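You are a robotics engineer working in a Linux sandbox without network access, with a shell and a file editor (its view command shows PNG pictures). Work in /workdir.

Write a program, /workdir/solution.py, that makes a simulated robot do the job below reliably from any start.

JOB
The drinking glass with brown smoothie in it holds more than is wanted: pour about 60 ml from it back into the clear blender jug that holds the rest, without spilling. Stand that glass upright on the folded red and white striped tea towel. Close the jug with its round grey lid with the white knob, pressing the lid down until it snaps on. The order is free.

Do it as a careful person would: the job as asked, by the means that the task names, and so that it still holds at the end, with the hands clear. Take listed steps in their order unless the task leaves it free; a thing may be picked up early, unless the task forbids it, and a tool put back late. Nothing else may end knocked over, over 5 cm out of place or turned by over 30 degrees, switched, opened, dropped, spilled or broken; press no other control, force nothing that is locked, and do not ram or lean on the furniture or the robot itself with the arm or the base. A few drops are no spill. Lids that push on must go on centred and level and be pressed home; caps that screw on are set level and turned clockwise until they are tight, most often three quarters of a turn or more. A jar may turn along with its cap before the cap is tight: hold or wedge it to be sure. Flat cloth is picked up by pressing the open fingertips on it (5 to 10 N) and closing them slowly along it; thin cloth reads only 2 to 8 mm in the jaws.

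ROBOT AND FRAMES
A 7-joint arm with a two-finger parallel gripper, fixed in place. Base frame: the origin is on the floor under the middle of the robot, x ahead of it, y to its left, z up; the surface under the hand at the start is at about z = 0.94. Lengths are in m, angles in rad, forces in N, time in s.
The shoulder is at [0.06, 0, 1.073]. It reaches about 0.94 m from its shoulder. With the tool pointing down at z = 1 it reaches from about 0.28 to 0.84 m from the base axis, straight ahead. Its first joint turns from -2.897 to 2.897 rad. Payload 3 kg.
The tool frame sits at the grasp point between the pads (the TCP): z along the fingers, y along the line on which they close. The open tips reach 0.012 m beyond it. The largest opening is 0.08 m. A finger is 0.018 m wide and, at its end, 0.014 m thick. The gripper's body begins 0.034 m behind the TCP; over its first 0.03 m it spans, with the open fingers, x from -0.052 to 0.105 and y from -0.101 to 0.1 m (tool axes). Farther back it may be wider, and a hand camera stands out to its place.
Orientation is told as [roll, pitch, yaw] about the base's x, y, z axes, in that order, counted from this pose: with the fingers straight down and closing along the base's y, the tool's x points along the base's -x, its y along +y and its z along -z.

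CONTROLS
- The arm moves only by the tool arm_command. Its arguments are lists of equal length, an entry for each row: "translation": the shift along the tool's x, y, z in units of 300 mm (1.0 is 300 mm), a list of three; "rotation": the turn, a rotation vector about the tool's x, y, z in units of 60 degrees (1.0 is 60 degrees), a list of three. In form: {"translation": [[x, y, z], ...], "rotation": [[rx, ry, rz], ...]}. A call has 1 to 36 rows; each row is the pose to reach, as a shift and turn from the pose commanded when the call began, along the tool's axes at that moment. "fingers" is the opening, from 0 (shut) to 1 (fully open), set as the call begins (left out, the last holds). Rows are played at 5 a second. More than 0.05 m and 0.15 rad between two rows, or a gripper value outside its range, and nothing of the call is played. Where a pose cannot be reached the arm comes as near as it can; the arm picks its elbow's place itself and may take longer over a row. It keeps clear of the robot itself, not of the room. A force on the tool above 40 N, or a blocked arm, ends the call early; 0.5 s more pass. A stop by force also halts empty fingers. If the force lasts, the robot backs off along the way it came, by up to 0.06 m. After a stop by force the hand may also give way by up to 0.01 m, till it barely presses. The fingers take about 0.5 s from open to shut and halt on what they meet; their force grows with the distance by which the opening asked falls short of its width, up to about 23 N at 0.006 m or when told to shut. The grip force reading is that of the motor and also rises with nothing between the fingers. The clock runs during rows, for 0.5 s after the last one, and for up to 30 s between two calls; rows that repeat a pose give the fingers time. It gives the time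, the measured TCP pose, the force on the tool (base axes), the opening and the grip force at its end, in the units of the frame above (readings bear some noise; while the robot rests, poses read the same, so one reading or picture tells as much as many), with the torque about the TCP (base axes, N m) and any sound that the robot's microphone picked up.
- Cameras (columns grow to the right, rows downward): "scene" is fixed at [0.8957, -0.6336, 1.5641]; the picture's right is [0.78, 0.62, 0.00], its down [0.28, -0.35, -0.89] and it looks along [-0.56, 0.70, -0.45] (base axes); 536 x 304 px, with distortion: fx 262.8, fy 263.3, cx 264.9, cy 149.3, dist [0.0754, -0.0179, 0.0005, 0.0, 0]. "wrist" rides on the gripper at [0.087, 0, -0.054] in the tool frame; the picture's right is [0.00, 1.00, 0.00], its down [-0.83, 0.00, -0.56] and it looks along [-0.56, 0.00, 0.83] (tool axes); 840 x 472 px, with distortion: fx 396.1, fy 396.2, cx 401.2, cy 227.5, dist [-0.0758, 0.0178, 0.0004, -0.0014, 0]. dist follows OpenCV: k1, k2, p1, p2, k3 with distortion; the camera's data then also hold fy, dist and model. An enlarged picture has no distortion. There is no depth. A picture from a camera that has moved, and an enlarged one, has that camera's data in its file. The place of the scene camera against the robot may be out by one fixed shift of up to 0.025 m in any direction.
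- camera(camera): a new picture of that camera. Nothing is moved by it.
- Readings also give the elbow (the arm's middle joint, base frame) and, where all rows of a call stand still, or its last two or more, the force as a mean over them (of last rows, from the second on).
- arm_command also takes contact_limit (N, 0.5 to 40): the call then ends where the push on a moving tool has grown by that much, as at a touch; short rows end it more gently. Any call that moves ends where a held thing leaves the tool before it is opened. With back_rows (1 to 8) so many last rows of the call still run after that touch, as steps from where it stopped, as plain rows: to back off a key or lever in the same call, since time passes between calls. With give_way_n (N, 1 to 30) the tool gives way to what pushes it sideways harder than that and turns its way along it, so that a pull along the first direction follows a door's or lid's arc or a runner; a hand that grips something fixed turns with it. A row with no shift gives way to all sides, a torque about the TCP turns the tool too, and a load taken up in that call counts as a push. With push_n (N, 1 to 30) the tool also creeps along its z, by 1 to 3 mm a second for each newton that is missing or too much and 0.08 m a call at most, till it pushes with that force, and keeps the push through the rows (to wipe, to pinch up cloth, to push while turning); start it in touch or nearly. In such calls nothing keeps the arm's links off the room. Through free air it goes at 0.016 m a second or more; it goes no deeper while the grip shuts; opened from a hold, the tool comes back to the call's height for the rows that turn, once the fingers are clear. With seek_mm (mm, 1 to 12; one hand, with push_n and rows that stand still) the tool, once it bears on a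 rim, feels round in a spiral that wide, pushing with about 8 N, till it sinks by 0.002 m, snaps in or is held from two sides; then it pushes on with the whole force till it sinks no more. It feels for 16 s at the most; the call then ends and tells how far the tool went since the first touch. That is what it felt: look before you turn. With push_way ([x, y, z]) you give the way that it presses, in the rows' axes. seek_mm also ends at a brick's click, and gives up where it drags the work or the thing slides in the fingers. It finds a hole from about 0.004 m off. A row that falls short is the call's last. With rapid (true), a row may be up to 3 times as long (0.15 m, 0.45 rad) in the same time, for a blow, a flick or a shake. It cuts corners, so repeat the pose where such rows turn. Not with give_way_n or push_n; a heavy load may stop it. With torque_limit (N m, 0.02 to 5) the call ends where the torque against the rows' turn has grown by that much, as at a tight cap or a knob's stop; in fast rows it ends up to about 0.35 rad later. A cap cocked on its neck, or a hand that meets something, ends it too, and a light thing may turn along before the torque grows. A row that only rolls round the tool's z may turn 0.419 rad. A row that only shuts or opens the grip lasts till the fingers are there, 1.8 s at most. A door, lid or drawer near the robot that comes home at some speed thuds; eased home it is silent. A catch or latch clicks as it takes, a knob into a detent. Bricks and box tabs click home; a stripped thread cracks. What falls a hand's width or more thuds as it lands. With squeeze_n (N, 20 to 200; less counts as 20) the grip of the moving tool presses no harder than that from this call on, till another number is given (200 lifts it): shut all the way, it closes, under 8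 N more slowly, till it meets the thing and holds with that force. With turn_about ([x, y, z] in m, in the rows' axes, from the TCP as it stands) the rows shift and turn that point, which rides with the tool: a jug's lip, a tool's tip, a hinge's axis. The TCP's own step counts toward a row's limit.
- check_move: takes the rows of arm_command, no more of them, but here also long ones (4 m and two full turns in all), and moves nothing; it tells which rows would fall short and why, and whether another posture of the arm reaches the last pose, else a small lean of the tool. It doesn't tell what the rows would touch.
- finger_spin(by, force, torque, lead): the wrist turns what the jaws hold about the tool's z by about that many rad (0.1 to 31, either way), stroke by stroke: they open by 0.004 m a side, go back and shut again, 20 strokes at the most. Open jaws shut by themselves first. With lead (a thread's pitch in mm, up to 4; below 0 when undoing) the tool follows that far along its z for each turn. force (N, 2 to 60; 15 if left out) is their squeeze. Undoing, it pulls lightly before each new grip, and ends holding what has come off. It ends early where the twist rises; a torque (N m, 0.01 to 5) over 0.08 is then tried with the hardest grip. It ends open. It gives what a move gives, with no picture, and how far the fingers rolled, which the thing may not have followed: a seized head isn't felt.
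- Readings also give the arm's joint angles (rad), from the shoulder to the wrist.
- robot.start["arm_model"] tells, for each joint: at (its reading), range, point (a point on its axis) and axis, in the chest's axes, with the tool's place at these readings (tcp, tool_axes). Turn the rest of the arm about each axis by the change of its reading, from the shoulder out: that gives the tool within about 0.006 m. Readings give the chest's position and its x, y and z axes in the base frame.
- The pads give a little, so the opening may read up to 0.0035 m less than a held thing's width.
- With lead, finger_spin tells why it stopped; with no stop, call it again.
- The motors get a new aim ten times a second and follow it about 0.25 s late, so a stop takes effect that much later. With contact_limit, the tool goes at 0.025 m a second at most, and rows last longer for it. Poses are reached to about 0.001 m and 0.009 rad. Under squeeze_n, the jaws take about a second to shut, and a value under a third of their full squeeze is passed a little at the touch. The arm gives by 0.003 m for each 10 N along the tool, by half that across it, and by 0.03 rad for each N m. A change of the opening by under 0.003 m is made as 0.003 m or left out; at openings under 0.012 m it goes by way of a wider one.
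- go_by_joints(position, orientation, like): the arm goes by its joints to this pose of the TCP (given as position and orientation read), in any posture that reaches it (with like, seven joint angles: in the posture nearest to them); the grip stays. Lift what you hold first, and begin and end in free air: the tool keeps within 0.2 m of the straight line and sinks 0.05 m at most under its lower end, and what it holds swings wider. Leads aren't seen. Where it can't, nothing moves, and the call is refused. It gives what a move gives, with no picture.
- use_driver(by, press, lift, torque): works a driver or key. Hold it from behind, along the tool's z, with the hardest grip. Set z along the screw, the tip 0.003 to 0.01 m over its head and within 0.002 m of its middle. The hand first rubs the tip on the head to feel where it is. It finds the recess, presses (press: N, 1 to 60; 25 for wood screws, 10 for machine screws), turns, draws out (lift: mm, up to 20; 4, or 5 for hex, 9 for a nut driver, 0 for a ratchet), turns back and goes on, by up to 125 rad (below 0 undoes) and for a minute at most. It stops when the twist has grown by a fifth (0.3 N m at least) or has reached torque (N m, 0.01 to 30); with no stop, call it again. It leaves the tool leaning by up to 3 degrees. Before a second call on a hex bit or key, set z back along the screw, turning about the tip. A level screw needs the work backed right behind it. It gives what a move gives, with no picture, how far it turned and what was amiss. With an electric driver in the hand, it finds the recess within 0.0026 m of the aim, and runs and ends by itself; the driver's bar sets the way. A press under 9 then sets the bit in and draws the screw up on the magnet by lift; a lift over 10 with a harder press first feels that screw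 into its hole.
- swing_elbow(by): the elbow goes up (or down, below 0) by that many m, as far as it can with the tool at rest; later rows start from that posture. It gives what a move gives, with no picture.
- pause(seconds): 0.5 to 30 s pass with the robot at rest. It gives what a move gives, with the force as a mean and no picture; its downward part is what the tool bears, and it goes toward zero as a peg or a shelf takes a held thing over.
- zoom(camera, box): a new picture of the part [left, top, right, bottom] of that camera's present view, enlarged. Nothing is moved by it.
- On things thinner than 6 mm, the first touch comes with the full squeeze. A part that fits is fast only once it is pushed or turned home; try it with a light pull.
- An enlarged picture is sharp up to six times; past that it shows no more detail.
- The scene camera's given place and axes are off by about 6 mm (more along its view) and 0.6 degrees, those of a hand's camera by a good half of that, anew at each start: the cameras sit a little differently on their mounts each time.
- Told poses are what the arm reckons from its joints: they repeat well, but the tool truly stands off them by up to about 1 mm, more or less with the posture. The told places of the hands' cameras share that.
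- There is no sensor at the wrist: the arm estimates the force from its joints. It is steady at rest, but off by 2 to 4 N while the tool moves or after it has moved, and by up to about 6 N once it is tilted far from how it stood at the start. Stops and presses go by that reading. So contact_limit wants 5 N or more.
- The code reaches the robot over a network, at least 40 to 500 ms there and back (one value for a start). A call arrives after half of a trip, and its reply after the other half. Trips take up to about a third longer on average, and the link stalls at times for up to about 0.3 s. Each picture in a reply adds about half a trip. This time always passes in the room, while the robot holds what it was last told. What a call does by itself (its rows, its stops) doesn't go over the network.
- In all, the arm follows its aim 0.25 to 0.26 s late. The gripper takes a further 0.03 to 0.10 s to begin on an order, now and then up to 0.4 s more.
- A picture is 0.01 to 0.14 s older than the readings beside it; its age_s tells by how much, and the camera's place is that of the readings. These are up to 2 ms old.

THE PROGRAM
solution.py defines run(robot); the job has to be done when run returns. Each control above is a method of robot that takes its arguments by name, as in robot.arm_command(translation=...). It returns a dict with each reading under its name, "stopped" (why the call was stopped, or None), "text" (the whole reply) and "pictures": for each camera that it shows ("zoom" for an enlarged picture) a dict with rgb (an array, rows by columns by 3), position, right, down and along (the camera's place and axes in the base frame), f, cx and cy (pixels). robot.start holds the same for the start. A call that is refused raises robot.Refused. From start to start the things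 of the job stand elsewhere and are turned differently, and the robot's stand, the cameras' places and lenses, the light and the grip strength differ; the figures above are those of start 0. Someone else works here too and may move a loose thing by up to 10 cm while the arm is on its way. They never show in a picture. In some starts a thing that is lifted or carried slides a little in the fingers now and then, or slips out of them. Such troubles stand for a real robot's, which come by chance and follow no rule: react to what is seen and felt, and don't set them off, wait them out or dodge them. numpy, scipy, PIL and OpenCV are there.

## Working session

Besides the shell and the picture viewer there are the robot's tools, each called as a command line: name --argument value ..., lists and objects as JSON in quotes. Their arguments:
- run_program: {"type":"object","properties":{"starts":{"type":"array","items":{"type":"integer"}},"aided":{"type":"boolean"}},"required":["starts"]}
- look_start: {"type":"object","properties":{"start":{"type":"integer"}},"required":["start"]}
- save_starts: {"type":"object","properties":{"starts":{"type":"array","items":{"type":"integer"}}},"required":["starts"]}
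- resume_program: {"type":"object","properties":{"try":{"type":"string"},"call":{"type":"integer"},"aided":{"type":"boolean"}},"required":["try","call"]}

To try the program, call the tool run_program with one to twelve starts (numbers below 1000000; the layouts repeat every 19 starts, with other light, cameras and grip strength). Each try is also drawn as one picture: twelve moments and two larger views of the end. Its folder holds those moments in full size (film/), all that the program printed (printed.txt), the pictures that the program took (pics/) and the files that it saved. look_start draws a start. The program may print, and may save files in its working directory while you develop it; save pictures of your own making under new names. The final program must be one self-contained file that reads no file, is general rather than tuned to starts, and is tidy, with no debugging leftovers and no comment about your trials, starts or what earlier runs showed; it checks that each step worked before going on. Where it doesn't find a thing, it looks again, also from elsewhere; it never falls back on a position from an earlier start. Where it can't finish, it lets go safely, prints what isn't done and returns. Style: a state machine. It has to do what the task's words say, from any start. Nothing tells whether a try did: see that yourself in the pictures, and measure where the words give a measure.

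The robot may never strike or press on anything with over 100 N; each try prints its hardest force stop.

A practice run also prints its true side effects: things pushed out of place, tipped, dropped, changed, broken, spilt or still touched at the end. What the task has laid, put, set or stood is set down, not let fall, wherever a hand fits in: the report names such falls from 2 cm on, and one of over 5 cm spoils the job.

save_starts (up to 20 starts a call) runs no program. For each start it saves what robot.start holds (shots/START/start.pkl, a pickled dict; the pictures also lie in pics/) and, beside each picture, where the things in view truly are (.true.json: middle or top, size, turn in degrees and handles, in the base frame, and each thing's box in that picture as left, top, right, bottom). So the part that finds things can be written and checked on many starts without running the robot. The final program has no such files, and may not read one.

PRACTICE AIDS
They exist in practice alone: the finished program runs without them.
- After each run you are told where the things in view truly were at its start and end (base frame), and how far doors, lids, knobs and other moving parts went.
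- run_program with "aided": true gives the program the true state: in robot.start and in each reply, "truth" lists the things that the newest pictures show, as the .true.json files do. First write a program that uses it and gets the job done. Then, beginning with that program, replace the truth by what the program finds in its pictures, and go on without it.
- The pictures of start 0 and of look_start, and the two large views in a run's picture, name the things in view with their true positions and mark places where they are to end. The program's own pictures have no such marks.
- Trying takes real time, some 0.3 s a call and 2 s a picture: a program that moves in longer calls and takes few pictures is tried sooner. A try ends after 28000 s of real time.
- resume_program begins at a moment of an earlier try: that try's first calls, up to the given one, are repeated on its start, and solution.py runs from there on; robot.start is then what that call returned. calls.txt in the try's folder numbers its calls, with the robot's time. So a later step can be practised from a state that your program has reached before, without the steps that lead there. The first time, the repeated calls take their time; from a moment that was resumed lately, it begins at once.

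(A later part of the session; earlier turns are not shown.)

```bash
cd /workdir && cat src/40_arm.py src/50_view.py
```

```text
# ---------------------------------------------------------------- moving

BRISK = (0.042, 0.125)
CAREFUL = (0.028, 0.08)
SLOW = (0.01, 0.04)
MOST_ROWS = 36


class Arm:
    """Turns hand poses into rows, and keeps track of the pose last commanded."""

    def __init__(self, robot):
        self.robot = robot
        self.heading = np.pi
        self.note(robot.start, 1.0)

    def note(self, reply, trust):
        """Takes a reading, and draws the commanded pose toward it by the share trust."""
        self.reading = reply
        self.position = np.array(reply["position"], float)
        self.axes = Rotation.from_euler("xyz", reply["orientation"]).as_matrix() @ TOOL_DOWN
        self.joints = np.array(reply["joint angles"], float)
        self.gap = reply["finger_gap"]
        if trust >= 1.0:
            self.aim, self.aim_axes = self.position, self.axes
        else:
            turn = Rotation.from_matrix(self.aim_axes.T @ self.axes).as_rotvec()
            self.aim = self.aim + trust * (self.position - self.aim)
            self.aim_axes = self.aim_axes @ Rotation.from_rotvec(0.5 * trust * turn).as_matrix()
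        self.heading += wrap(np.arctan2(self.aim_axes[0, 1], -self.aim_axes[1, 1]) - self.heading)

    @property
    def pose(self):
        return hand_pose(self.aim, self.heading, np.arctan2(-self.aim_axes[2, 2], self.aim_axes[2, 0]))

    @property
    def force(self):
        return np.array(self.reading.get("mean force", self.reading["force"]), float)

    def rows(self, poses):
        poses = np.asarray(poses)
        turns = Rotation.from_matrix(self.aim_axes.T @ tool_axes(poses[:, 3], poses[:, 4])).as_rotvec()
        return {"translation": ((poses[:, :3] - self.aim) @ self.aim_axes / 0.3).tolist(),
                "rotation": (turns / rad(60)).tolist()}

    def play(self, poses, trust=0.6, **options):
        """One call. Tells whether it ran to its end."""
        reply = self.robot.arm_command(**self.rows(poses), **options)
        self.aim, self.heading = poses[-1][:3], poses[-1][3]
        self.aim_axes = tool_axes(*poses[-1][3:])
        whole = not reply["stopped"] and "out of reach" not in reply["text"]
        self.note(reply, trust if whole else 1.0)
        return whole

    def paced(self, keys, pace):
        """The way through the key poses as calls whose rows start and stop gently."""
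        keys = [self.pose, *keys]
        shares = np.linspace(0, 1, 41)
        way = np.vstack([between(a, b, shares) for a, b in zip(keys, keys[1:])])
        covered = np.r_[0, np.cumsum(effort(way[:-1], way[1:], *pace) + 1e-9)]
        calls = int(np.ceil(covered[-1] / (MOST_ROWS - 4)))
        length = covered[-1] / calls
        speeds = np.r_[0.35, 0.7, np.ones(max(int(np.ceil(length - 2.1)), 0)), 0.7, 0.35]
        marks = np.cumsum(speeds) / speeds.sum()
        return [np.column_stack([np.interp((call + marks) * length, covered, column) for column in way.T])
                for call in range(calls)]

    def move(self, *keys, pace=BRISK, **options):
        """Goes through the key poses and comes to rest, or raises Trouble."""
        for poses in self.paced(keys, pace):
            if not self.play(np.vstack([poses, poses[-1]]), **options):
                raise Trouble(f"a move ended early ({self.reading['stopped'] or 'out of reach'})")

    def settle(self, pose):
        """Takes out what is left between the measured pose and the one wanted."""
        for _ in range(2):
            if np.linalg.norm(self.position - pose[:3]) < 0.0008:
                break
            self.aim = self.position
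            self.play([pose] * 2)

    def touch(self, pose, limit):
        """Creeps toward a pose. Tells whether it met something on the way."""
        steps = int(np.ceil(effort(self.pose, pose, 0.001, 0.02)))
        steps = int(np.clip(steps, 1, MOST_ROWS))
        return not self.play(between(self.pose, pose, np.arange(1, steps + 1) / steps), contact_limit=limit)

    def stay(self, seconds, trust=0.0, **options):
        rows = [[0.0, 0.0, 0.0]] * max(int(round(seconds * 5)), 1)
        self.note(self.robot.arm_command(translation=rows, rotation=rows, **options), trust)

    def raise_elbow(self):
        try:
            self.note(self.robot.swing_elbow(by=0.3), 0.6)
        except self.robot.Refused:
            pass

    def can_follow(self, keys):
        """The robot's own word on whether all of a route is in reach."""
        keys = [self.pose, *keys]
        parts = MOST_ROWS // (len(keys) - 1)
        shares = np.arange(1, parts + 1) / parts
        way = np.vstack([between(a, b, shares) for a, b in zip(keys, keys[1:])])
        try:
            return "every row is in reach" in self.robot.check_move(**self.rows(way))["text"]
        except self.robot.Refused:
            return True

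    def choose(self, routes, obstacles, extra=0.0, **options):
        """The index of the best route (each a list of key poses) that can be followed, and its cost."""
        routes = np.array([[self.pose, *route] for route in routes])
        costs = route_costs(self.joints, routes, obstacles, **options) + extra
        for index in np.argsort(costs)[:8]:
            if costs[index] < OUT_OF_REACH and self.can_follow(routes[index, 1:]):
                return int(index), float(costs[index])
        return None, np.inf


# ---------------------------------------------------------------- pictures

class Camera:
    """How the hand's camera truly sits (shift and turn in its own axes), and its colour of the worktop."""

    def __init__(self):
        self.error = np.zeros(6)
        self.white = np.full(3, 128.0)

    def place(self, told_position, told_axes, error=None):
        error = self.error if error is None else error
        return told_position + told_axes @ error[:3], told_axes @ Rotation.from_rotvec(error[3:]).as_matrix()


class View:
    """A picture of the hand's camera, and where its pixels lie in the room."""

    def __init__(self, picture, camera, tcp, tool, gap):
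        self.rgb = np.asarray(picture["rgb"], np.float32)
        self.told = (np.array(picture["position"], float),
                     np.column_stack([picture[name] for name in ("right", "down", "along")]))
        self.focal = np.array([picture["f"], picture.get("fy", picture["f"])])
        self.middle = np.array([picture["cx"], picture["cy"]])
        self.dist = np.array(picture.get("dist", np.zeros(5)), float)
        self.camera, self.tcp, self.tool = camera, tcp, tool
        self.clear = np.ones(self.rgb.shape[:2], np.float32)
        for side in (-1, 1):
            corners = [[x, side * (gap / 2 + y), z] for x in (-0.012, 0.013)
                       for y, z in ((-0.002, 0.013), (0.017, 0.013), (-0.002, -0.034), (0.045, -0.034))]
            self.hide(tcp + np.array(corners) @ tool.T)

    @property
    def position(self):
        return self.camera.place(*self.told)[0]

    @property
    def grey(self):
        """Logarithm of the brightness against the worktop's."""
        return np.log((self.rgb.mean(2) + 12) / (self.camera.white.mean() + 12)).astype(np.float32)

    def tint(self, first, second):
        """Logarithm of the ratio of two colour channels against the worktop's."""
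        tones = np.log((blur(self.rgb, 0.8) + 4) / (self.camera.white + 4))
        return (tones[..., first] - tones[..., second]).astype(np.float32)

    @property
    def warmth(self):
        return self.tint(0, 2)

    @property
    def brown(self):
        """From 0 to 1: how much each pixel looks like smoothie."""
        warmth = self.warmth
        off_hue = np.abs(self.tint(0, 1) - 0.33 * warmth) - 0.05 * warmth
        return ramp(warmth, 0.12, 0.36) * ramp(warmth, 1.4, 1.1) * ramp(off_hue, 0.08, 0.03) * ramp(self.grey, 0.35, 0.05)

    @property
    def red(self):
        return ramp(self.tint(0, 1) - 1.5 * np.abs(self.tint(1, 2)), 0.1, 0.25)

    @property
    def slate(self):
        """From 0 to 1: how much each pixel looks like the lid's grey."""
        return ramp(blur(self.grey, 1.0), -0.3, -0.55) * ramp(self.grey, -1.7, -1.4) * ramp(np.abs(self.warmth), 0.3, 0.15)

    def pixels(self, points):
        position, axes = self.camera.place(*self.told)
        local = (points - position) @ axes
        x, y = np.moveaxis(np.clip(local[..., :2] / np.maximum(local[..., 2:], 1e-3), -1.6, 1.6), -1, 0)
        k1, k2, p1, p2, k3 = self.dist
        r2 = x * x + y * y
        gain = 1 + r2 * (k1 + r2 * (k2 + r2 * k3))
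        bent = np.stack([x * gain + 2 * p1 * x * y + p2 * (r2 + 2 * x * x),
                         y * gain + p1 * (r2 + 2 * y * y) + 2 * p2 * x * y], -1)
        return np.where(local[..., 2:] > 0.01, bent * self.focal + self.middle, -1000.0)

    def sights(self, pixels):
        """The directions in which these pixels look."""
        bent = (pixels - self.middle) / self.focal
        flat = cv2.undistortPoints(bent[None], np.eye(3), self.dist)[:, 0] if len(bent) else bent
        return np.column_stack([flat, np.ones(len(flat))]) @ self.camera.place(*self.told)[1].T

    def hide(self, points, rim=6):
        """Marks the outline of these points as covered."""
        outline = cv2.convexHull(np.rint(self.pixels(points)).astype(np.int32))
        cv2.fillConvexPoly(self.clear, outline, 0.0)
        cv2.polylines(self.clear, [outline], True, 0.0, 2 * rim)

    def sample(self, points, image=None, hidden=True):
        """The image at a two-dimensional array of points, and which of them are in the picture and not hidden."""
        at = self.pixels(points).astype(np.float32)
        values = cv2.remap(self.rgb if image is None else image, at, None, cv2.INTER_LINEAR,
                           borderMode=cv2.BORDER_REPLICATE)
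        clear = self.clear if hidden else np.ones_like(self.clear)
        return values, cv2.remap(clear, at, None, cv2.INTER_LINEAR) > 0.99


def plane(corner, shape, cell, height):
    """A level grid of points at a height over the worktop."""
    points = np.full((*shape, 3), WORKTOP_Z + height)
    points[..., :2] = corner + cell * np.moveaxis(np.indices(shape), 0, -1)
    return points


def blur(image, sigma):
    return cv2.GaussianBlur(np.asarray(image, np.float32), (0, 0), sigma)


def ramp(values, zero, one):
    return np.clip((values - zero) / (one - zero), 0.0, 1.0)


def peak_offset(before, at, after):
    """Where a parabola through three neighbours peaks, from the middle one."""
    bend = before - 2 * at + after
    return np.where(bend < 0, 0.5 * (before - after) / np.minimum(bend, -1e-9), 0.0)


def slopes(strips):
    return ndimage.gaussian_filter1d(strips, 1.5, axis=1, order=1)


def strongest(response):
    """For each strip, where (in samples) and how high its response peaks."""
    rows, best = np.arange(len(response)), response[:, 1:-1].argmax(1) + 1
    return best + np.clip(peak_offset(*(response[rows, best + k] for k in (-1, 0, 1))), -1, 1), response[rows, best]


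# ---------------------------------------------------------------- the worktop

GRAIN_CELL = CELL / 3
GRAIN_POINTS = plane(MAP_CORNER - GRAIN_CELL, 3 * np.array(MAP_SHAPE), GRAIN_CELL, 0.0)
CLUTTER_HEIGHTS = (0.0, 0.03, 0.06, 0.1, 0.14, 0.19)


def grain(view):
    """The speckle of the worktop as seen from above, and where it is in sight."""
    grey, seen = view.sample(GRAIN_POINTS, view.grey)
    seen &= np.linalg.norm(GRAIN_POINTS - view.position, axis=-1) < 2.3 * (view.position[2] - WORKTOP_Z)
    speckle = blur(grey, 1.0) - blur(grey, 3.0)
    return speckle / np.sqrt(blur(speckle ** 2, 3.0) + 1e-4) * seen, seen


def matched_spots(first, second, half=14, search=9):
    """Pairs of places at which two views put the same bit of speckle."""
    reach = half + search
    whole = cv2.erode((first[1] & second[1]).astype(np.uint8), np.ones((2 * reach + 1,) * 2), borderValue=0)
    pairs = []
    for i, j in 2 * half * np.argwhere(whole[::2 * half, ::2 * half]):
        score = cv2.matchTemplate(second[0][i - reach:i + reach + 1, j - reach:j + reach + 1],
                                  first[0][i - half:i + half + 1, j - half:j + half + 1], cv2.TM_CCOEFF_NORMED)
        a, b = np.unravel_index(score.argmax(), score.shape)
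        if score[a, b] > 0.75 and 0 < a < 2 * search and 0 < b < 2 * search:
            shift = [a - search + peak_offset(*score[a - 1:a + 2, b]), b - search + peak_offset(*score[a, b - 1:b + 2]), 0]
            pairs.append([GRAIN_POINTS[i, j], GRAIN_POINTS[i, j] + GRAIN_CELL * np.array(shift)])
    return np.array(pairs).reshape(-1, 2, 3)


def calibrate(views, camera):
    """Sets the camera's mounting so that all views agree on the worktop, and takes the worktop's colour."""
    grains = [grain(view) for view in views]
    sights, colours = [], []
    for a, b in itertools.combinations(range(len(views)), 2):
        spots = matched_spots(grains[a], grains[b])
        for side, index in enumerate((a, b)):
            position, axes = camera.place(*views[index].told)
            sights.append((views[index].told, (spots[:, side] - position) @ axes))
            if len(spots):
                colours.append(views[index].sample(spots[None, :, side])[0][0])

    def misses(error):
        hits = []
        for told, rays in sights:
            position, axes = camera.place(*told, error)
            ways = rays @ axes.T
            hits.append(position[:2] + ways[:, :2] * (WORKTOP_Z - position[2]) / ways[:, 2:])
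        gaps = (np.vstack(hits[0::2]) - np.vstack(hits[1::2])).ravel() / 0.0007
        return np.r_[gaps / (1 + gaps ** 2) ** 0.25 * np.sqrt(60 / len(gaps)), error / ([0.003] * 3 + [0.005] * 3)]

    if sum(len(rays) for _, rays in sights) >= 100:
        camera.error = least_squares(misses, camera.error, x_scale=0.001).x
        camera.white = np.median(np.vstack(colours), 0)


def bare_cells(views):
    """For each view, the cells of the map in which it sees the same speckle as a view from elsewhere."""
    ground = plane(MAP_CORNER, MAP_SHAPE, CELL, 0.0)
    speckles, powers, plausible, leans = [], [], [], []
    for view in views:
        speckle, seen = grain(view)
        warmth = view.sample(ground, blur(view.warmth, 2.0))[0]
        speckles.append(speckle)
        powers.append(blur(speckle ** 2, 5.0)[1::3, 1::3])
        plausible.append(seen[1::3, 1::3] & (np.abs(warmth) < 0.3))
        leans.append((MAP_POINTS - view.position[:2]) / (view.position[2] - WORKTOP_Z))
    bare = np.zeros((len(views), *MAP_SHAPE), bool)
    for a, b in itertools.combinations(range(len(views)), 2):
        likeness = blur(speckles[a] * speckles[b], 5.0)[1::3, 1::3] / np.sqrt(powers[a] * powers[b] + 1e-9)
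        same = (likeness > 0.62) & plausible[a] & plausible[b] & (np.linalg.norm(leans[a] - leans[b], axis=-1) > 0.22)
        bare[[a, b]] |= ndimage.binary_opening(same, iterations=3)
    return bare


def taken_cells(views, bare, height):
    """The cells in which something may reach up to a height: no line of sight to bare worktop passes there."""
    free = bare.any(0)
    for view, cells in zip(views, bare):
        eye = view.position
        stretch = (eye[2] - WORKTOP_Z) / (eye[2] - WORKTOP_Z - height)
        foot = (eye[:2] + (MAP_POINTS - eye[:2]) * stretch - MAP_CORNER) / CELL
        free = free | ndimage.map_coordinates(cells, np.moveaxis(foot, -1, 0), order=0)
    return ndimage.binary_dilation(ndimage.binary_opening(~free, iterations=2), iterations=2)
```

```bash
cd /workdir && cat src/52_find.py
```

```text
# ---------------------------------------------------------------- finding the things

SEARCH_REACH = 0.14
FULL_ROUND = np.linspace(0, 2 * np.pi, 120, endpoint=False)
PROFILE_STEP = 0.00025
PROFILE = np.arange(-14, 15) * PROFILE_STEP
FALL = -PROFILE * np.exp(-0.5 * (PROFILE / 0.0009) ** 2)
FALL /= FALL.clip(0).sum()
DARK_LINE = np.exp(-0.5 * (PROFILE / 0.0018) ** 2) / 0.0018 - np.exp(-0.5 * (PROFILE / 0.0009) ** 2) / 0.0009
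DARK_LINE = (DARK_LINE - DARK_LINE.mean()) / (DARK_LINE - DARK_LINE.mean()).clip(0).sum()


def radii_around(reach, cell):
    steps = np.arange(-int(reach / cell) - 1, int(reach / cell) + 2) * cell
    return np.hypot(*np.meshgrid(steps, steps))


def ring_mean(views, images, height, inner, outer):
    """For each cell of the map, the mean of the images over a level ring around it; steep views count most."""
    points = plane(MAP_CORNER, MAP_SHAPE, CELL, height)
    radii = radii_around(outer, CELL)
    kernel = ((radii >= inner) & (radii <= outer)).astype(np.float32)
    total, weight = np.zeros((2, *MAP_SHAPE), np.float32)
    for view, image in zip(views, images):
        values, seen = view.sample(points, image)
        steepness = seen * ((view.position[2] - points[..., 2]) / np.linalg.norm(points - view.position, axis=-1)) ** 4
        total += values * steepness
        weight += steepness
    total, weight, share = (cv2.filter2D(layer, -1, kernel / kernel.sum())
                            for layer in (total, weight, (weight > 0).astype(np.float32)))
    return total / np.maximum(weight, 1e-4) * ramp(share, 0.15, 0.4)


def best_spots(score, least, count=3):
    """Places on the worktop at the highest peaks of a map."""
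    score = blur(score, 1.0)
    peaks = np.argwhere((score >= ndimage.maximum_filter(score, 15)) & (score > least))
    peaks = sorted(peaks, key=lambda peak: -score[tuple(peak)])[:count]
    return [at_height(MAP_POINTS[tuple(peak)], WORKTOP_Z) for peak in peaks]


def jug_map(views):
    browns = [view.brown for view in views]
    return sum(weight * ring_mean(views, browns, JUG_USUAL_LEVEL, inner, outer)
               for weight, inner, outer in ((1.0, 0.0, 0.055), (-0.6, 0.065, 0.09), (-1.2, 0.11, 0.16)))


def lid_map(views, foot=0.0):
    slates = [view.slate for view in views]
    pales = [ramp(view.grey, -0.3, 0.0) * ramp(np.abs(view.warmth), 0.4, 0.2) for view in views]
    top = foot + LID_DISC_HEIGHT
    disc = ring_mean(views, slates, top, 0.04, 0.064) - ring_mean(views, slates, top, 0.08, 0.095)
    return disc * ring_mean(views, pales, foot + LID_HEIGHT, 0.0, 0.02)


def towel_map(views):
    return ring_mean(views, [view.red for view in views], TOWEL_HEIGHT, 0.0, 0.085)


def rim_map(views, foot=0.0):
    """How dark a thin line runs round each cell of the map where a glass's rim would be."""
    points = GRAIN_POINTS + (foot + GLASS_HEIGHT - 0.001) * UP
    off = radii_around(BEAD_RING + 0.004, GRAIN_CELL) - BEAD_RING
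    kernel = np.exp(-0.5 * (off / 0.0012) ** 2).astype(np.float32)
    total, weight = np.zeros((2, *points.shape[:2]), np.float32)
    for view in views:
        grey, seen = view.sample(points, view.grey)
        line = np.clip(blur(grey, 2.2) - blur(grey, 0.6), -0.15, 0.15) / 0.15
        steepness = seen * ((view.position[2] - points[..., 2]) / np.linalg.norm(points - view.position, axis=-1)) ** 2
        total += line * steepness
        weight += steepness
    total, weight, share = (cv2.filter2D(layer, -1, kernel / kernel.sum())
                            for layer in (total, weight, (weight > 0).astype(np.float32)))
    return ndimage.maximum_filter(total / np.maximum(weight, 1e-4) * ramp(share, 0.3, 0.6), 5)[1::3, 1::3]


def glass_map(views, foot=0.0):
    browns = [view.brown for view in views]
    filled = np.maximum(*(ring_mean(views, browns, foot + height, 0.0, 0.02) for height in (0.02, 0.04)))
    return filled * rim_map(views, foot)


def fit_circle(views, images, centre, radius, reach, kernel, angles=FULL_ROUND, free_radius=False):
    """Fits a level circle to the places where the images match a kernel that runs outward.

    Gives the centre, the radius and the share of the round that lies on the circle.
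    """
    ways = np.stack([np.cos(angles), np.sin(angles), 0 * angles], -1)
    design = np.tile(np.column_stack([ways[:, :2], np.full(len(angles), float(free_radius))]), (len(views), 1))
    centre, pad = np.array(centre, float), len(kernel) // 2
    for span in (reach, reach / 2, 0.002):
        offsets = np.arange(-int(span / PROFILE_STEP) - pad, int(span / PROFILE_STEP) + pad + 1) * PROFILE_STEP
        points = centre + ways[:, None] * (radius + offsets)[:, None]
        values, seen = map(np.vstack, zip(*(view.sample(points, image) for view, image in zip(views, images))))
        response = ndimage.correlate1d(values, kernel, axis=1) * ndimage.minimum_filter1d(seen, len(kernel), axis=1)
        found, strength = strongest(response[:, pad:-pad])
        found, strength = offsets[pad] + PROFILE_STEP * found, ramp(strength, 0.05, 0.15)
        change = np.zeros(3)
        for scale in np.geomspace(span, 0.0006, 8):
            weight = strength / (1 + ((found - design @ change) / scale) ** 2) ** 2
            change = np.linalg.solve(design.T * weight @ design + 0.01 * np.eye(3), design.T * weight @ found)
        centre[:2] += change[:2]
        radius += change[2]
    fits = strength * (np.abs(found - design @ change) < 0.001)
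    return centre, radius, float(fits.reshape(len(views), -1).max(0).mean())


def first_found(measure, score, least):
    """What measure gives at the best spot of a map at which it gives anything."""
    return next((found for found in map(measure, best_spots(score, least)) if found is not None), None)


def smoothie_tone(view):
    return view.warmth - 0.3 * view.grey


def find_jug(view, area):
    """The jug's place and the level in it, from the smoothie's disc seen from above, or None."""

    def measure(guess):
        centre, radius, share = fit_circle([view], [smoothie_tone(view)], guess + JUG_USUAL_LEVEL * UP,
                                           JUG_LIQUID_RADIUS, 0.022, FALL, free_radius=True)
        if share < 0.55 or abs(radius - JUG_LIQUID_RADIUS) > 0.012:
            return None
        depth = view.position[2] - centre[2]
        rise = (radius - JUG_LIQUID_RADIUS) / (JUG_TAPER + radius / depth)
        return at_height(centre + (view.position - centre) * rise / depth, WORKTOP_Z), JUG_USUAL_LEVEL + rise

    return first_found(measure, jug_map([view]) * area, 0.3)


def glimpse_jug(views, near, level):
    """The jug's place from arcs of the smoothie's edge, whose level is known, or None."""
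    cell, radius = 0.002, JUG_LIQUID_RADIUS + JUG_TAPER * (level - JUG_USUAL_LEVEL)
    points = plane(near[:2] - 100 * cell, (201, 201), cell, level)
    radii = radii_around(radius + 0.006, cell)
    ring = np.exp(-0.5 * ((radii - radius) / 0.002) ** 2)
    votes = np.zeros(points.shape[:2])
    for view in views:
        brown, seen = view.sample(points, view.brown)
        rise = np.array(np.gradient(blur(brown, 1.0))) * ndimage.binary_erosion(seen, iterations=2)
        for part, outward in zip(rise / np.maximum(np.hypot(*rise), 0.15), np.gradient(radii / cell)):
            votes -= cv2.filter2D(part, -1, ring * outward / ring.sum(), borderType=cv2.BORDER_CONSTANT)
    votes *= np.linalg.norm(points[..., :2] - near[:2], axis=-1) < SEARCH_REACH
    guess, tones = points[np.unravel_index(votes.argmax(), votes.shape)], [smoothie_tone(view) for view in views]
    centre, _, share = fit_circle(views, tones, guess, radius, 0.005, FALL)
    if share > 0.35:
        centre, _, share = fit_circle(views, tones, centre, radius, 0.004, FALL, free_radius=True)
    glimpse_jug.q = round(share, 2), round(float(votes.max()), 2)
    return at_height(centre, WORKTOP_Z) if share > 0.25 and votes.max() > 0.17 else None


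def find_handle(view, jug):
    """The direction of the jug's handle, whose top is a smooth pale bar, or None."""
    angles = rad(np.arange(0, 360, 2))
    ways = np.stack([np.cos(angles), np.sin(angles), 0 * angles], -1)
    bar = jug + (JUG_HEIGHT - 0.01) * UP + ways[:, None] * np.linspace(0.08, 0.108, 20)[:, None]
    rough = np.sqrt(blur((blur(view.grey, 1.0) - blur(view.grey, 2.5)) ** 2, 2.0))
    looks = ramp(rough, 0.03, 0.012) * ramp(view.grey, -0.5, -0.2) * ramp(view.rgb.min(2), 245, 225)
    values, seen = view.sample(bar, (looks * ramp(np.abs(view.warmth), 0.4, 0.25)).astype(np.float32))
    score = ndimage.gaussian_filter1d((values * seen).mean(1), 1.5, mode="wrap")
    score -= np.maximum(np.roll(score, 9), np.roll(score, -9))
    best = score.argmax()
    rival = score[np.abs(wrap(angles - angles[best])) > rad(25)].max()
    return angles[best] if score[best] > max(0.3, 2 * rival) else None


def find_glass(view, area, foot=0.0):
    """The place of the upright glass with smoothie in it, from its rim, or None."""

    def measure(guess):
        centre, _, share = fit_circle([view], [view.grey], guess + (foot + GLASS_HEIGHT - BEAD_RADIUS) * UP,
                                      BEAD_RING, 0.006, DARK_LINE)
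        return at_height(centre, WORKTOP_Z) if share > 0.4 else None

    return first_found(measure, glass_map([view], foot) * area, 0.03)


def find_lid(view, area, foot=0.0):
    """The lid's place, from the far side of its knob's top, or None."""

    def measure(guess):
        away = np.arctan2(*(guess - view.position)[1::-1])
        centre, radius, share = fit_circle([view], [view.grey], guess + (foot + LID_HEIGHT - 0.002) * UP, KNOB_RADIUS,
                                           0.01, FALL, away + np.linspace(-2.0, 2.0, 80), free_radius=True)
        return at_height(centre, WORKTOP_Z) if share > 0.6 and abs(radius - KNOB_RADIUS) < 0.004 else None

    return first_found(measure, lid_map([view], foot) * area, 0.3)


def find_towel(view, area):
    """The towel's middle and the direction of its sides, from the square that fits what is seen of it, or None."""
    cell, half = 0.003, 36

    def measure(guess):
        points = plane(guess[:2] - 70 * cell, (141, 141), cell, TOWEL_HEIGHT - 0.004)
        red, seen = view.sample(points, view.red)
        cloth = ndimage.binary_closing((red > 0.5) & seen, radii_around(0.015, cell) <= 0.015)
        signs = np.where(cloth, 1.0, -1.0 * seen).astype(np.float32)
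        offsets = cell * (np.moveaxis(np.indices((2 * half + 1,) * 2), 0, -1) - half)
        turns = rad(np.arange(0, 90, 3))
        squares = [ramp(np.abs(offsets @ about_z(turn)[:2, :2]).max(-1), TOWEL_SIDE / 2 + 0.002, TOWEL_SIDE / 2 - 0.01)
                   for turn in turns]
        scores = np.array([cv2.filter2D(signs, -1, square / square.sum(), borderType=cv2.BORDER_CONSTANT)
                           for square in squares])
        best, i, j = np.unravel_index(scores.argmax(), scores.shape)
        spots = points[scores[best] > scores.max() - 0.01]
        find_towel.q = round(float(scores.max()), 2), np.ptp(spots, axis=0).max().round(3)
        if scores.max() < 0.25 or np.ptp(spots, axis=0).max() > 0.03:
            return None
        return at_height(spots.mean(0), WORKTOP_Z), turns[best]

    return first_found(measure, towel_map([view]) * area, 0.2)
```

```bash
cd /workdir && cat src/54_held.py src/58_room.py
```

```text
# ---------------------------------------------------------------- things in the hand
#
# A grip is [x, y, z, pitch, roll]: the middle of the glass's rim or of the lid's edge in the
# tool frame, the dip of the hand at which the thing is upright, and its lean to the side.

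GRIP_SLACK = np.array([0.005, 0.002, 0.005, 0.03, 0.001])
SHORE_RAYS = 160


def held_axes(grip):
    """Forward, left and up of the held thing in the tool frame."""
    sp, cp, sr, cr = np.sin(grip[..., 3]), np.cos(grip[..., 3]), np.sin(grip[..., 4]), np.cos(grip[..., 4])
    return matrices(sp, cp * sr, cp * cr, 0, -cr, sr, cp, -sp * sr, -sp * cr)


def on_held(grip, forward, left, up):
    """Points of the held thing in the tool frame."""
    points = np.stack(np.broadcast_arrays(*map(np.atleast_1d, (forward, left, up))), -1)
    return grip[..., None, :3] + points @ np.swapaxes(held_axes(grip), -1, -2)


def held_tilt(tool, grip):
    return np.arccos(min((tool @ held_axes(grip))[2, 2], 1.0))


def held_ring(view, grip, radius, angles):
    """Points on the held thing's rim or edge, and the ways across it as the camera sees it."""
    points = view.tcp + on_held(grip, radius * np.cos(angles), radius * np.sin(angles), 0.0) @ view.tool.T
    along = (on_held(grip, -np.sin(angles), np.cos(angles), 0.0) - grip[..., None, :3]) @ view.tool.T
    return points, unit(np.cross(points - view.position, along))


def tempered(misses):
    """Misses whose squares grow only slowly where they are large."""
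    return np.sign(misses) * np.sqrt(np.log1p(misses ** 2))


def volume_below(tilt, surface):
    """Millilitres in the tilted glass under a surface that lies so high over the middle of the rim."""
    depth = (np.arange(400) + 0.5) / 400 * GLASS_DEPTH
    bore = BORE_AT_RIM - BORE_TAPER * depth
    chord = np.clip((surface + depth * np.cos(tilt)) / (bore * max(np.sin(tilt), 0.002)), -1, 1)
    areas = bore ** 2 * (np.pi / 2 + np.arcsin(chord) + chord * np.sqrt(1 - chord ** 2))
    return 1e6 * areas.mean() * GLASS_DEPTH


def brimming_tilt(volume):
    """The tilt at which that many millilitres just reach the lip."""
    return brentq(lambda tilt: volume_below(tilt, -BORE_AT_RIM * np.sin(tilt)) - max(volume, 0.5), 0.0, rad(100))


def rim_marks(view, grey, grip, span):
    """Finds the rim's dark band near where it is expected. Gives its misses (m) for any grip, and their weights."""
    angles = rad(np.linspace(70, 290, 111))
    points, ways = held_ring(view, grip, BEAD_RING, angles)
    step = BEAD_RADIUS / 16
    offsets = np.arange(-round(span / step) - 24, round(span / step) + 25) * step
    strips, seen = view.sample(points[:, None] + offsets[:, None] * ways[:, None], grey, hidden=False)
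    rise = np.arcsinh(40 * slopes(strips)) * seen
    found, strength = strongest(rise[:, 40:-8] - 0.3 * ramp(np.cos(angles), -0.5, -0.8)[:, None] * rise[:, 8:-40])
    marks = points + (offsets[24] + found * step)[:, None] * ways
    return lambda grip: ((held_ring(view, grip, BEAD_RING, angles)[0] - marks) * ways).sum(1), ramp(strength, 0.2, 1.2)


def spot_on_smoothie(view, grip):
    """The pixel of the lowest bit of the glass's far side that shows through the mouth, if it is brown."""
    depths = np.linspace(GLASS_DEPTH, 0.02, 30)
    points = on_held(grip, np.minimum(0.015 + GLASS_DEPTH - depths, 0.028), 0.0, -depths)
    eye, local = ((view.position - view.tcp) @ view.tool - grip[:3]) @ held_axes(grip), (points - grip[:3]) @ held_axes(grip)
    crossings = eye + (local - eye) * eye[2] / (eye[2] - local[:, 2:])
    spots = view.pixels(view.tcp + points @ view.tool.T)[np.linalg.norm(crossings, axis=1) < BEAD_RING - 0.004]
    spots = spots[((spots > 10) & (spots < np.array(view.clear.shape[::-1]) - 10)).all(1)]
    return spots[0] if len(spots) and blur(view.brown, 3.0)[int(spots[0, 1]), int(spots[0, 0])] > 0.3 else None


def shore_sights(view, grey, grip):
    """Lines of sight to the edge of the smoothie's surface: the first sharp edge all round from a spot on it."""
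    angles = np.linspace(0, 2 * np.pi, SHORE_RAYS, endpoint=False)
    ways, edge = np.column_stack([np.cos(angles), np.sin(angles)]), np.zeros((0, 2))
    spot, tones = spot_on_smoothie(view, grip), np.dstack([grey, view.warmth])
    for _ in range(0 if spot is None else 3):
        at = (spot + ways[:, None] * np.arange(0, 300, 0.5)[:, None]).astype(np.float32)
        strips = cv2.remap(tones, at, None, cv2.INTER_LINEAR, borderMode=cv2.BORDER_REPLICATE)
        lighter, warmer = np.moveaxis(slopes(strips), -1, 0)
        change = np.hypot(np.maximum(lighter, -0.3 * lighter), 0.5 * np.minimum(warmer, 0.0))
        first = (change > max(0.014, 9 * np.median(change[:, 4:30]))).argmax(1)
        after = np.arange(change.shape[1]) - first[:, None]
        edge = (spot + 0.5 * strongest(change * ((after >= -1) & (after <= 7)))[0][:, None] * ways)[first > 0]
        edge = edge[((edge > 3) & (edge < np.array(grey.shape[::-1]) - 4)).all(1)]
        spot = edge.mean(0) if len(edge) else spot
    return view.sights(edge)


def shore_misses(view, sights, grip, surface):
    """By how much (m) the lines of sight miss the glass's inside, where they meet a surface so high over the rim."""
    middle = view.tcp + view.tool @ grip[:3]
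    hits = view.position + sights * (middle[2] + surface - view.position[2]) / sights[:, 2:]
    forward, left, up = ((hits - middle) @ view.tool @ held_axes(grip)).T
    return np.maximum(np.hypot(forward, left) - BORE_AT_RIM - BORE_TAPER * up, -GLASS_DEPTH - up)


def fit_glass(view, grey, guess, rough_spans=(0.003, 0.0015)):
    """Lays the glass on its rim and on the smoothie's edge. Gives the grip, the surface and the shares that fit."""
    grip = guess = np.r_[guess[:4], 0.0]
    for span in rough_spans:
        rim, weight = rim_marks(view, grey, grip, span)
        grip = least_squares(lambda grip: np.r_[tempered(rim(grip) * weight / (span / 5)), (grip - guess) / GRIP_SLACK],
                             grip, x_scale=GRIP_SLACK).x
    sights = shore_sights(view, grey, grip)
    values = np.r_[grip, max(np.arange(-0.104, -0.01, 0.001), key=lambda surface: np.exp(
        -np.abs(shore_misses(view, sights, grip, surface)) / 0.002).sum())]
    for span, slack in ((0.001, 0.001), (0.001, 0.0004), (0.0005, 0.0002)):
        rim, weight = rim_marks(view, grey, values[:5], span)
        values = least_squares(
            lambda values: np.r_[tempered(rim(values[:5]) * weight / (span / 5)), (values[:5] - guess) / GRIP_SLACK,
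                                 tempered(shore_misses(view, sights, values[:5], values[5]) / slack)],
            values, x_scale=[*GRIP_SLACK, 0.005], max_nfev=40).x
    grip, surface = values[:5], values[5]
    on_rim = (weight * (np.abs(rim(grip)) < 0.00025)).mean()
    on_shore = (np.abs(shore_misses(view, sights, grip, surface)) < 0.0004).sum() / SHORE_RAYS
    return grip, surface, on_rim, on_shore


def see_held_glass(view, expected):
    """How the glass sits in the hand and the millilitres in it; None for what cannot be seen."""
    grey = blur(view.grey, 0.7)
    fits = [fit_glass(view, grey, expected, ())]
    if min(fits[0][2:]) < 0.55:
        shifts = np.array(list(itertools.product(np.arange(-8, 9), (-1, 0, 1), np.arange(-6, 7)))) * 0.002
        middles = on_held(expected, *shifts.T)
        grips = np.vstack([np.column_stack([middles, np.tile(expected[3:] + [pitch, 0], (len(middles), 1))])
                           for pitch in rad(np.arange(-15, 16, 3))])
        points, ways = held_ring(view, grips, BEAD_RING, rad(np.linspace(80, 280, 24)))
        inside, band, outside = (view.sample(points + side * 2 * BEAD_RADIUS * ways, grey)[0] for side in (-1, 0, 1))
        contrast = np.tanh(np.minimum(inside, outside) - band).mean(1)
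        fits += [fit_glass(view, grey, grip) for grip in (expected, *grips[np.argsort(-contrast)[:3]])]
    grip, surface, on_rim, on_shore = max(fits, key=lambda fit: fit[2] + fit[3])
    see_held_glass.q = (round(float(on_rim), 2), round(float(on_shore), 2))
    if on_rim < 0.25:
        return None, None
    return grip, volume_below(held_tilt(view.tool, grip), surface) if on_shore > 0.35 else None


def hide_glass(view, grip, volume):
    """Marks what the held glass's smoothie, its floor and the near part of its rim cover."""
    tilt = held_tilt(view.tool, grip)
    surface = brentq(lambda height: volume_below(tilt, height) - max(volume, 1.0), -0.2, 0.1)
    angles, depths = (grid.ravel() for grid in np.meshgrid(FULL_ROUND[::3], np.linspace(0, GLASS_DEPTH, 60)))
    bores = BORE_AT_RIM - BORE_TAPER * depths
    wall = on_held(grip, bores * np.cos(angles), bores * np.sin(angles), -depths)
    covered = ((wall - grip[:3]) @ view.tool[2] < surface + 0.001) | (depths > GLASS_DEPTH - 0.012)
    view.hide(view.tcp + wall[covered] @ view.tool.T)
    band = held_ring(view, grip, BEAD_RING, rad(np.linspace(80, 280, 21)))[0]
    for ends in zip(band, band[1:]):
        view.hide(np.array(ends), 20)


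def see_lid_edge(view, expected):
    """Where the lid is, as a grip, from the outline of its disc; None where that is not seen near the place expected."""
    grey, angles = blur(view.grey, 0.7), rad(np.linspace(-125, 125, 100))
    slack = np.array([0.01, 0.01, 0.01, 0.1, 0.05])

    def fit(grip, spans):
        for span in spans:
            points, ways = held_ring(view, grip, LID_RADIUS, angles)
            offsets = np.arange(-span, span, 0.0002)
            strips, seen = view.sample(points[:, None] + offsets[:, None] * ways[:, None], grey, hidden=False)
            found, strength = strongest(slopes(strips) * seen * ramp(strips, -0.1, -0.4))
            marks, weight = points + (0.0002 * found - span)[:, None] * ways, ramp(strength, 0.005, 0.02)

            def misses(grip):
                return ((held_ring(view, grip, LID_RADIUS, angles)[0] - marks) * ways).sum(1)

            grip = least_squares(lambda grip: np.r_[tempered(misses(grip) * weight / (span / 8)), (grip - expected) / slack],
                                 grip, x_scale=slack).x
        return grip, (weight * (np.abs(misses(grip)) < 0.0004)).mean()

    grip, share = max((fit(expected, spans) for spans in ((0.003, 0.0015), (0.02, 0.008, 0.003, 0.0015))),
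                      key=lambda fit: fit[1])
    see_lid_edge.q = round(float(share), 2)
    return grip if share > 0.4 else None


def hide_lid(view, grip):
    view.hide(held_ring(view, grip, LID_RADIUS, FULL_ROUND)[0])
# ---------------------------------------------------------------- what is known of the room

def square_cells(middle, turn, side):
    local = (MAP_POINTS - middle[:2]) @ about_z(turn)[:2, :2]
    return np.abs(local).max(-1) <= side / 2


class Room:
    """Where the things of the job were last seen, and what else stands in the way."""

    def __init__(self):
        self.jug = self.glass = self.lid = self.towel = self.handle = None
        self.jug_level, self.towel_turn = JUG_USUAL_LEVEL, 0.0
        self.glass_foot = self.lid_foot = 0.0
        self.worktop = np.ones(MAP_SHAPE, bool)
        self.clutter = []

    def outline_worktop(self, bare):
        if bare.sum() > 2000:
            hull = cv2.convexHull(np.argwhere(bare)[:, ::-1].astype(np.int32))
            self.worktop = cv2.fillConvexPoly(np.zeros(MAP_SHAPE, np.uint8), hull, 1) > 0

    def map_clutter(self, views, bare):
        """Everything on the worktop but the things of the job, and what may stand beyond it."""
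        known = disc_cells(SHOULDER, 0.3) | (disc_cells(SHOULDER, 0.45) & ~self.worktop)
        for place, radius in ((self.jug, 0.1), (self.glass, 0.07), (self.lid, 0.085)):
            if place is not None:
                known |= disc_cells(place, radius)
        if self.towel is not None:
            known |= square_cells(self.towel, self.towel_turn, TOWEL_SIDE + 0.06)
        self.clutter = [Obstacle(ndimage.binary_opening(taken_cells(views, bare, lower) & ~known, iterations=2),
                                 upper, 0.025, weight=0.4)
                        for lower, upper in zip(CLUTTER_HEIGHTS, CLUTTER_HEIGHTS[1:])]
        spare = np.zeros(MAP_SHAPE, bool)
        for place in best_spots(rim_map(views) * self.worktop * ~known, 0.15, 6):
            spare |= disc_cells(place, GLASS_RIM_RADIUS)
        beyond = ~ndimage.binary_dilation(self.worktop, iterations=20) & ~disc_cells(SHOULDER, 0.5)
        self.clutter += [Obstacle(spare, GLASS_HEIGHT, 0.025), Obstacle(beyond, 1.0, 0.05, weight=0.05),
                         Obstacle(disc_cells(SHOULDER, 0.14), 0.3, 0.04, hand_only=True)]

    def jug_obstacle(self):
        if self.handle is None:
            return Obstacle(disc_cells(self.jug, JUG_HANDLE_REACH), JUG_HEIGHT, 0.02, weight=0.5)
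        cells = disc_cells(self.jug, JUG_RADIUS + 0.004)
        for reach in np.linspace(0.02 - JUG_SPOUT_REACH, JUG_HANDLE_REACH - 0.016, 12):
            cells |= disc_cells(self.jug + reach * heading_vector(self.handle), 0.02)
        return Obstacle(cells, JUG_HEIGHT, 0.03)

    def obstacles(self, *leave_out):
        """The obstacles by name, apart from those left out."""
        named = {}
        if self.jug is not None:
            named["jug"] = [self.jug_obstacle()]
        if self.glass is not None:
            named["glass"] = [Obstacle(disc_cells(self.glass, GLASS_RIM_RADIUS), self.glass_foot + GLASS_HEIGHT, 0.025)]
        if self.lid is not None:
            named["lid"] = [Obstacle(disc_cells(self.lid, LID_RADIUS), self.lid_foot + LID_DISC_HEIGHT, 0.012),
                            Obstacle(disc_cells(self.lid, KNOB_RADIUS), self.lid_foot + LID_HEIGHT, 0.015)]
        if self.towel is not None:
            named["towel"] = [Obstacle(square_cells(self.towel, self.towel_turn, TOWEL_SIDE), TOWEL_HEIGHT, 0.008, 0.3)]
        aimed_at = [obstacle for name in leave_out for obstacle in named.pop(name, [])]
        return self.clutter + sum(named.values(), []), aimed_at

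    def towel_margin(self, place):
        """How far inside the towel's edge a place lies."""
        return TOWEL_SIDE / 2 - np.abs((place - self.towel) @ about_z(self.towel_turn))[:2].max()
```

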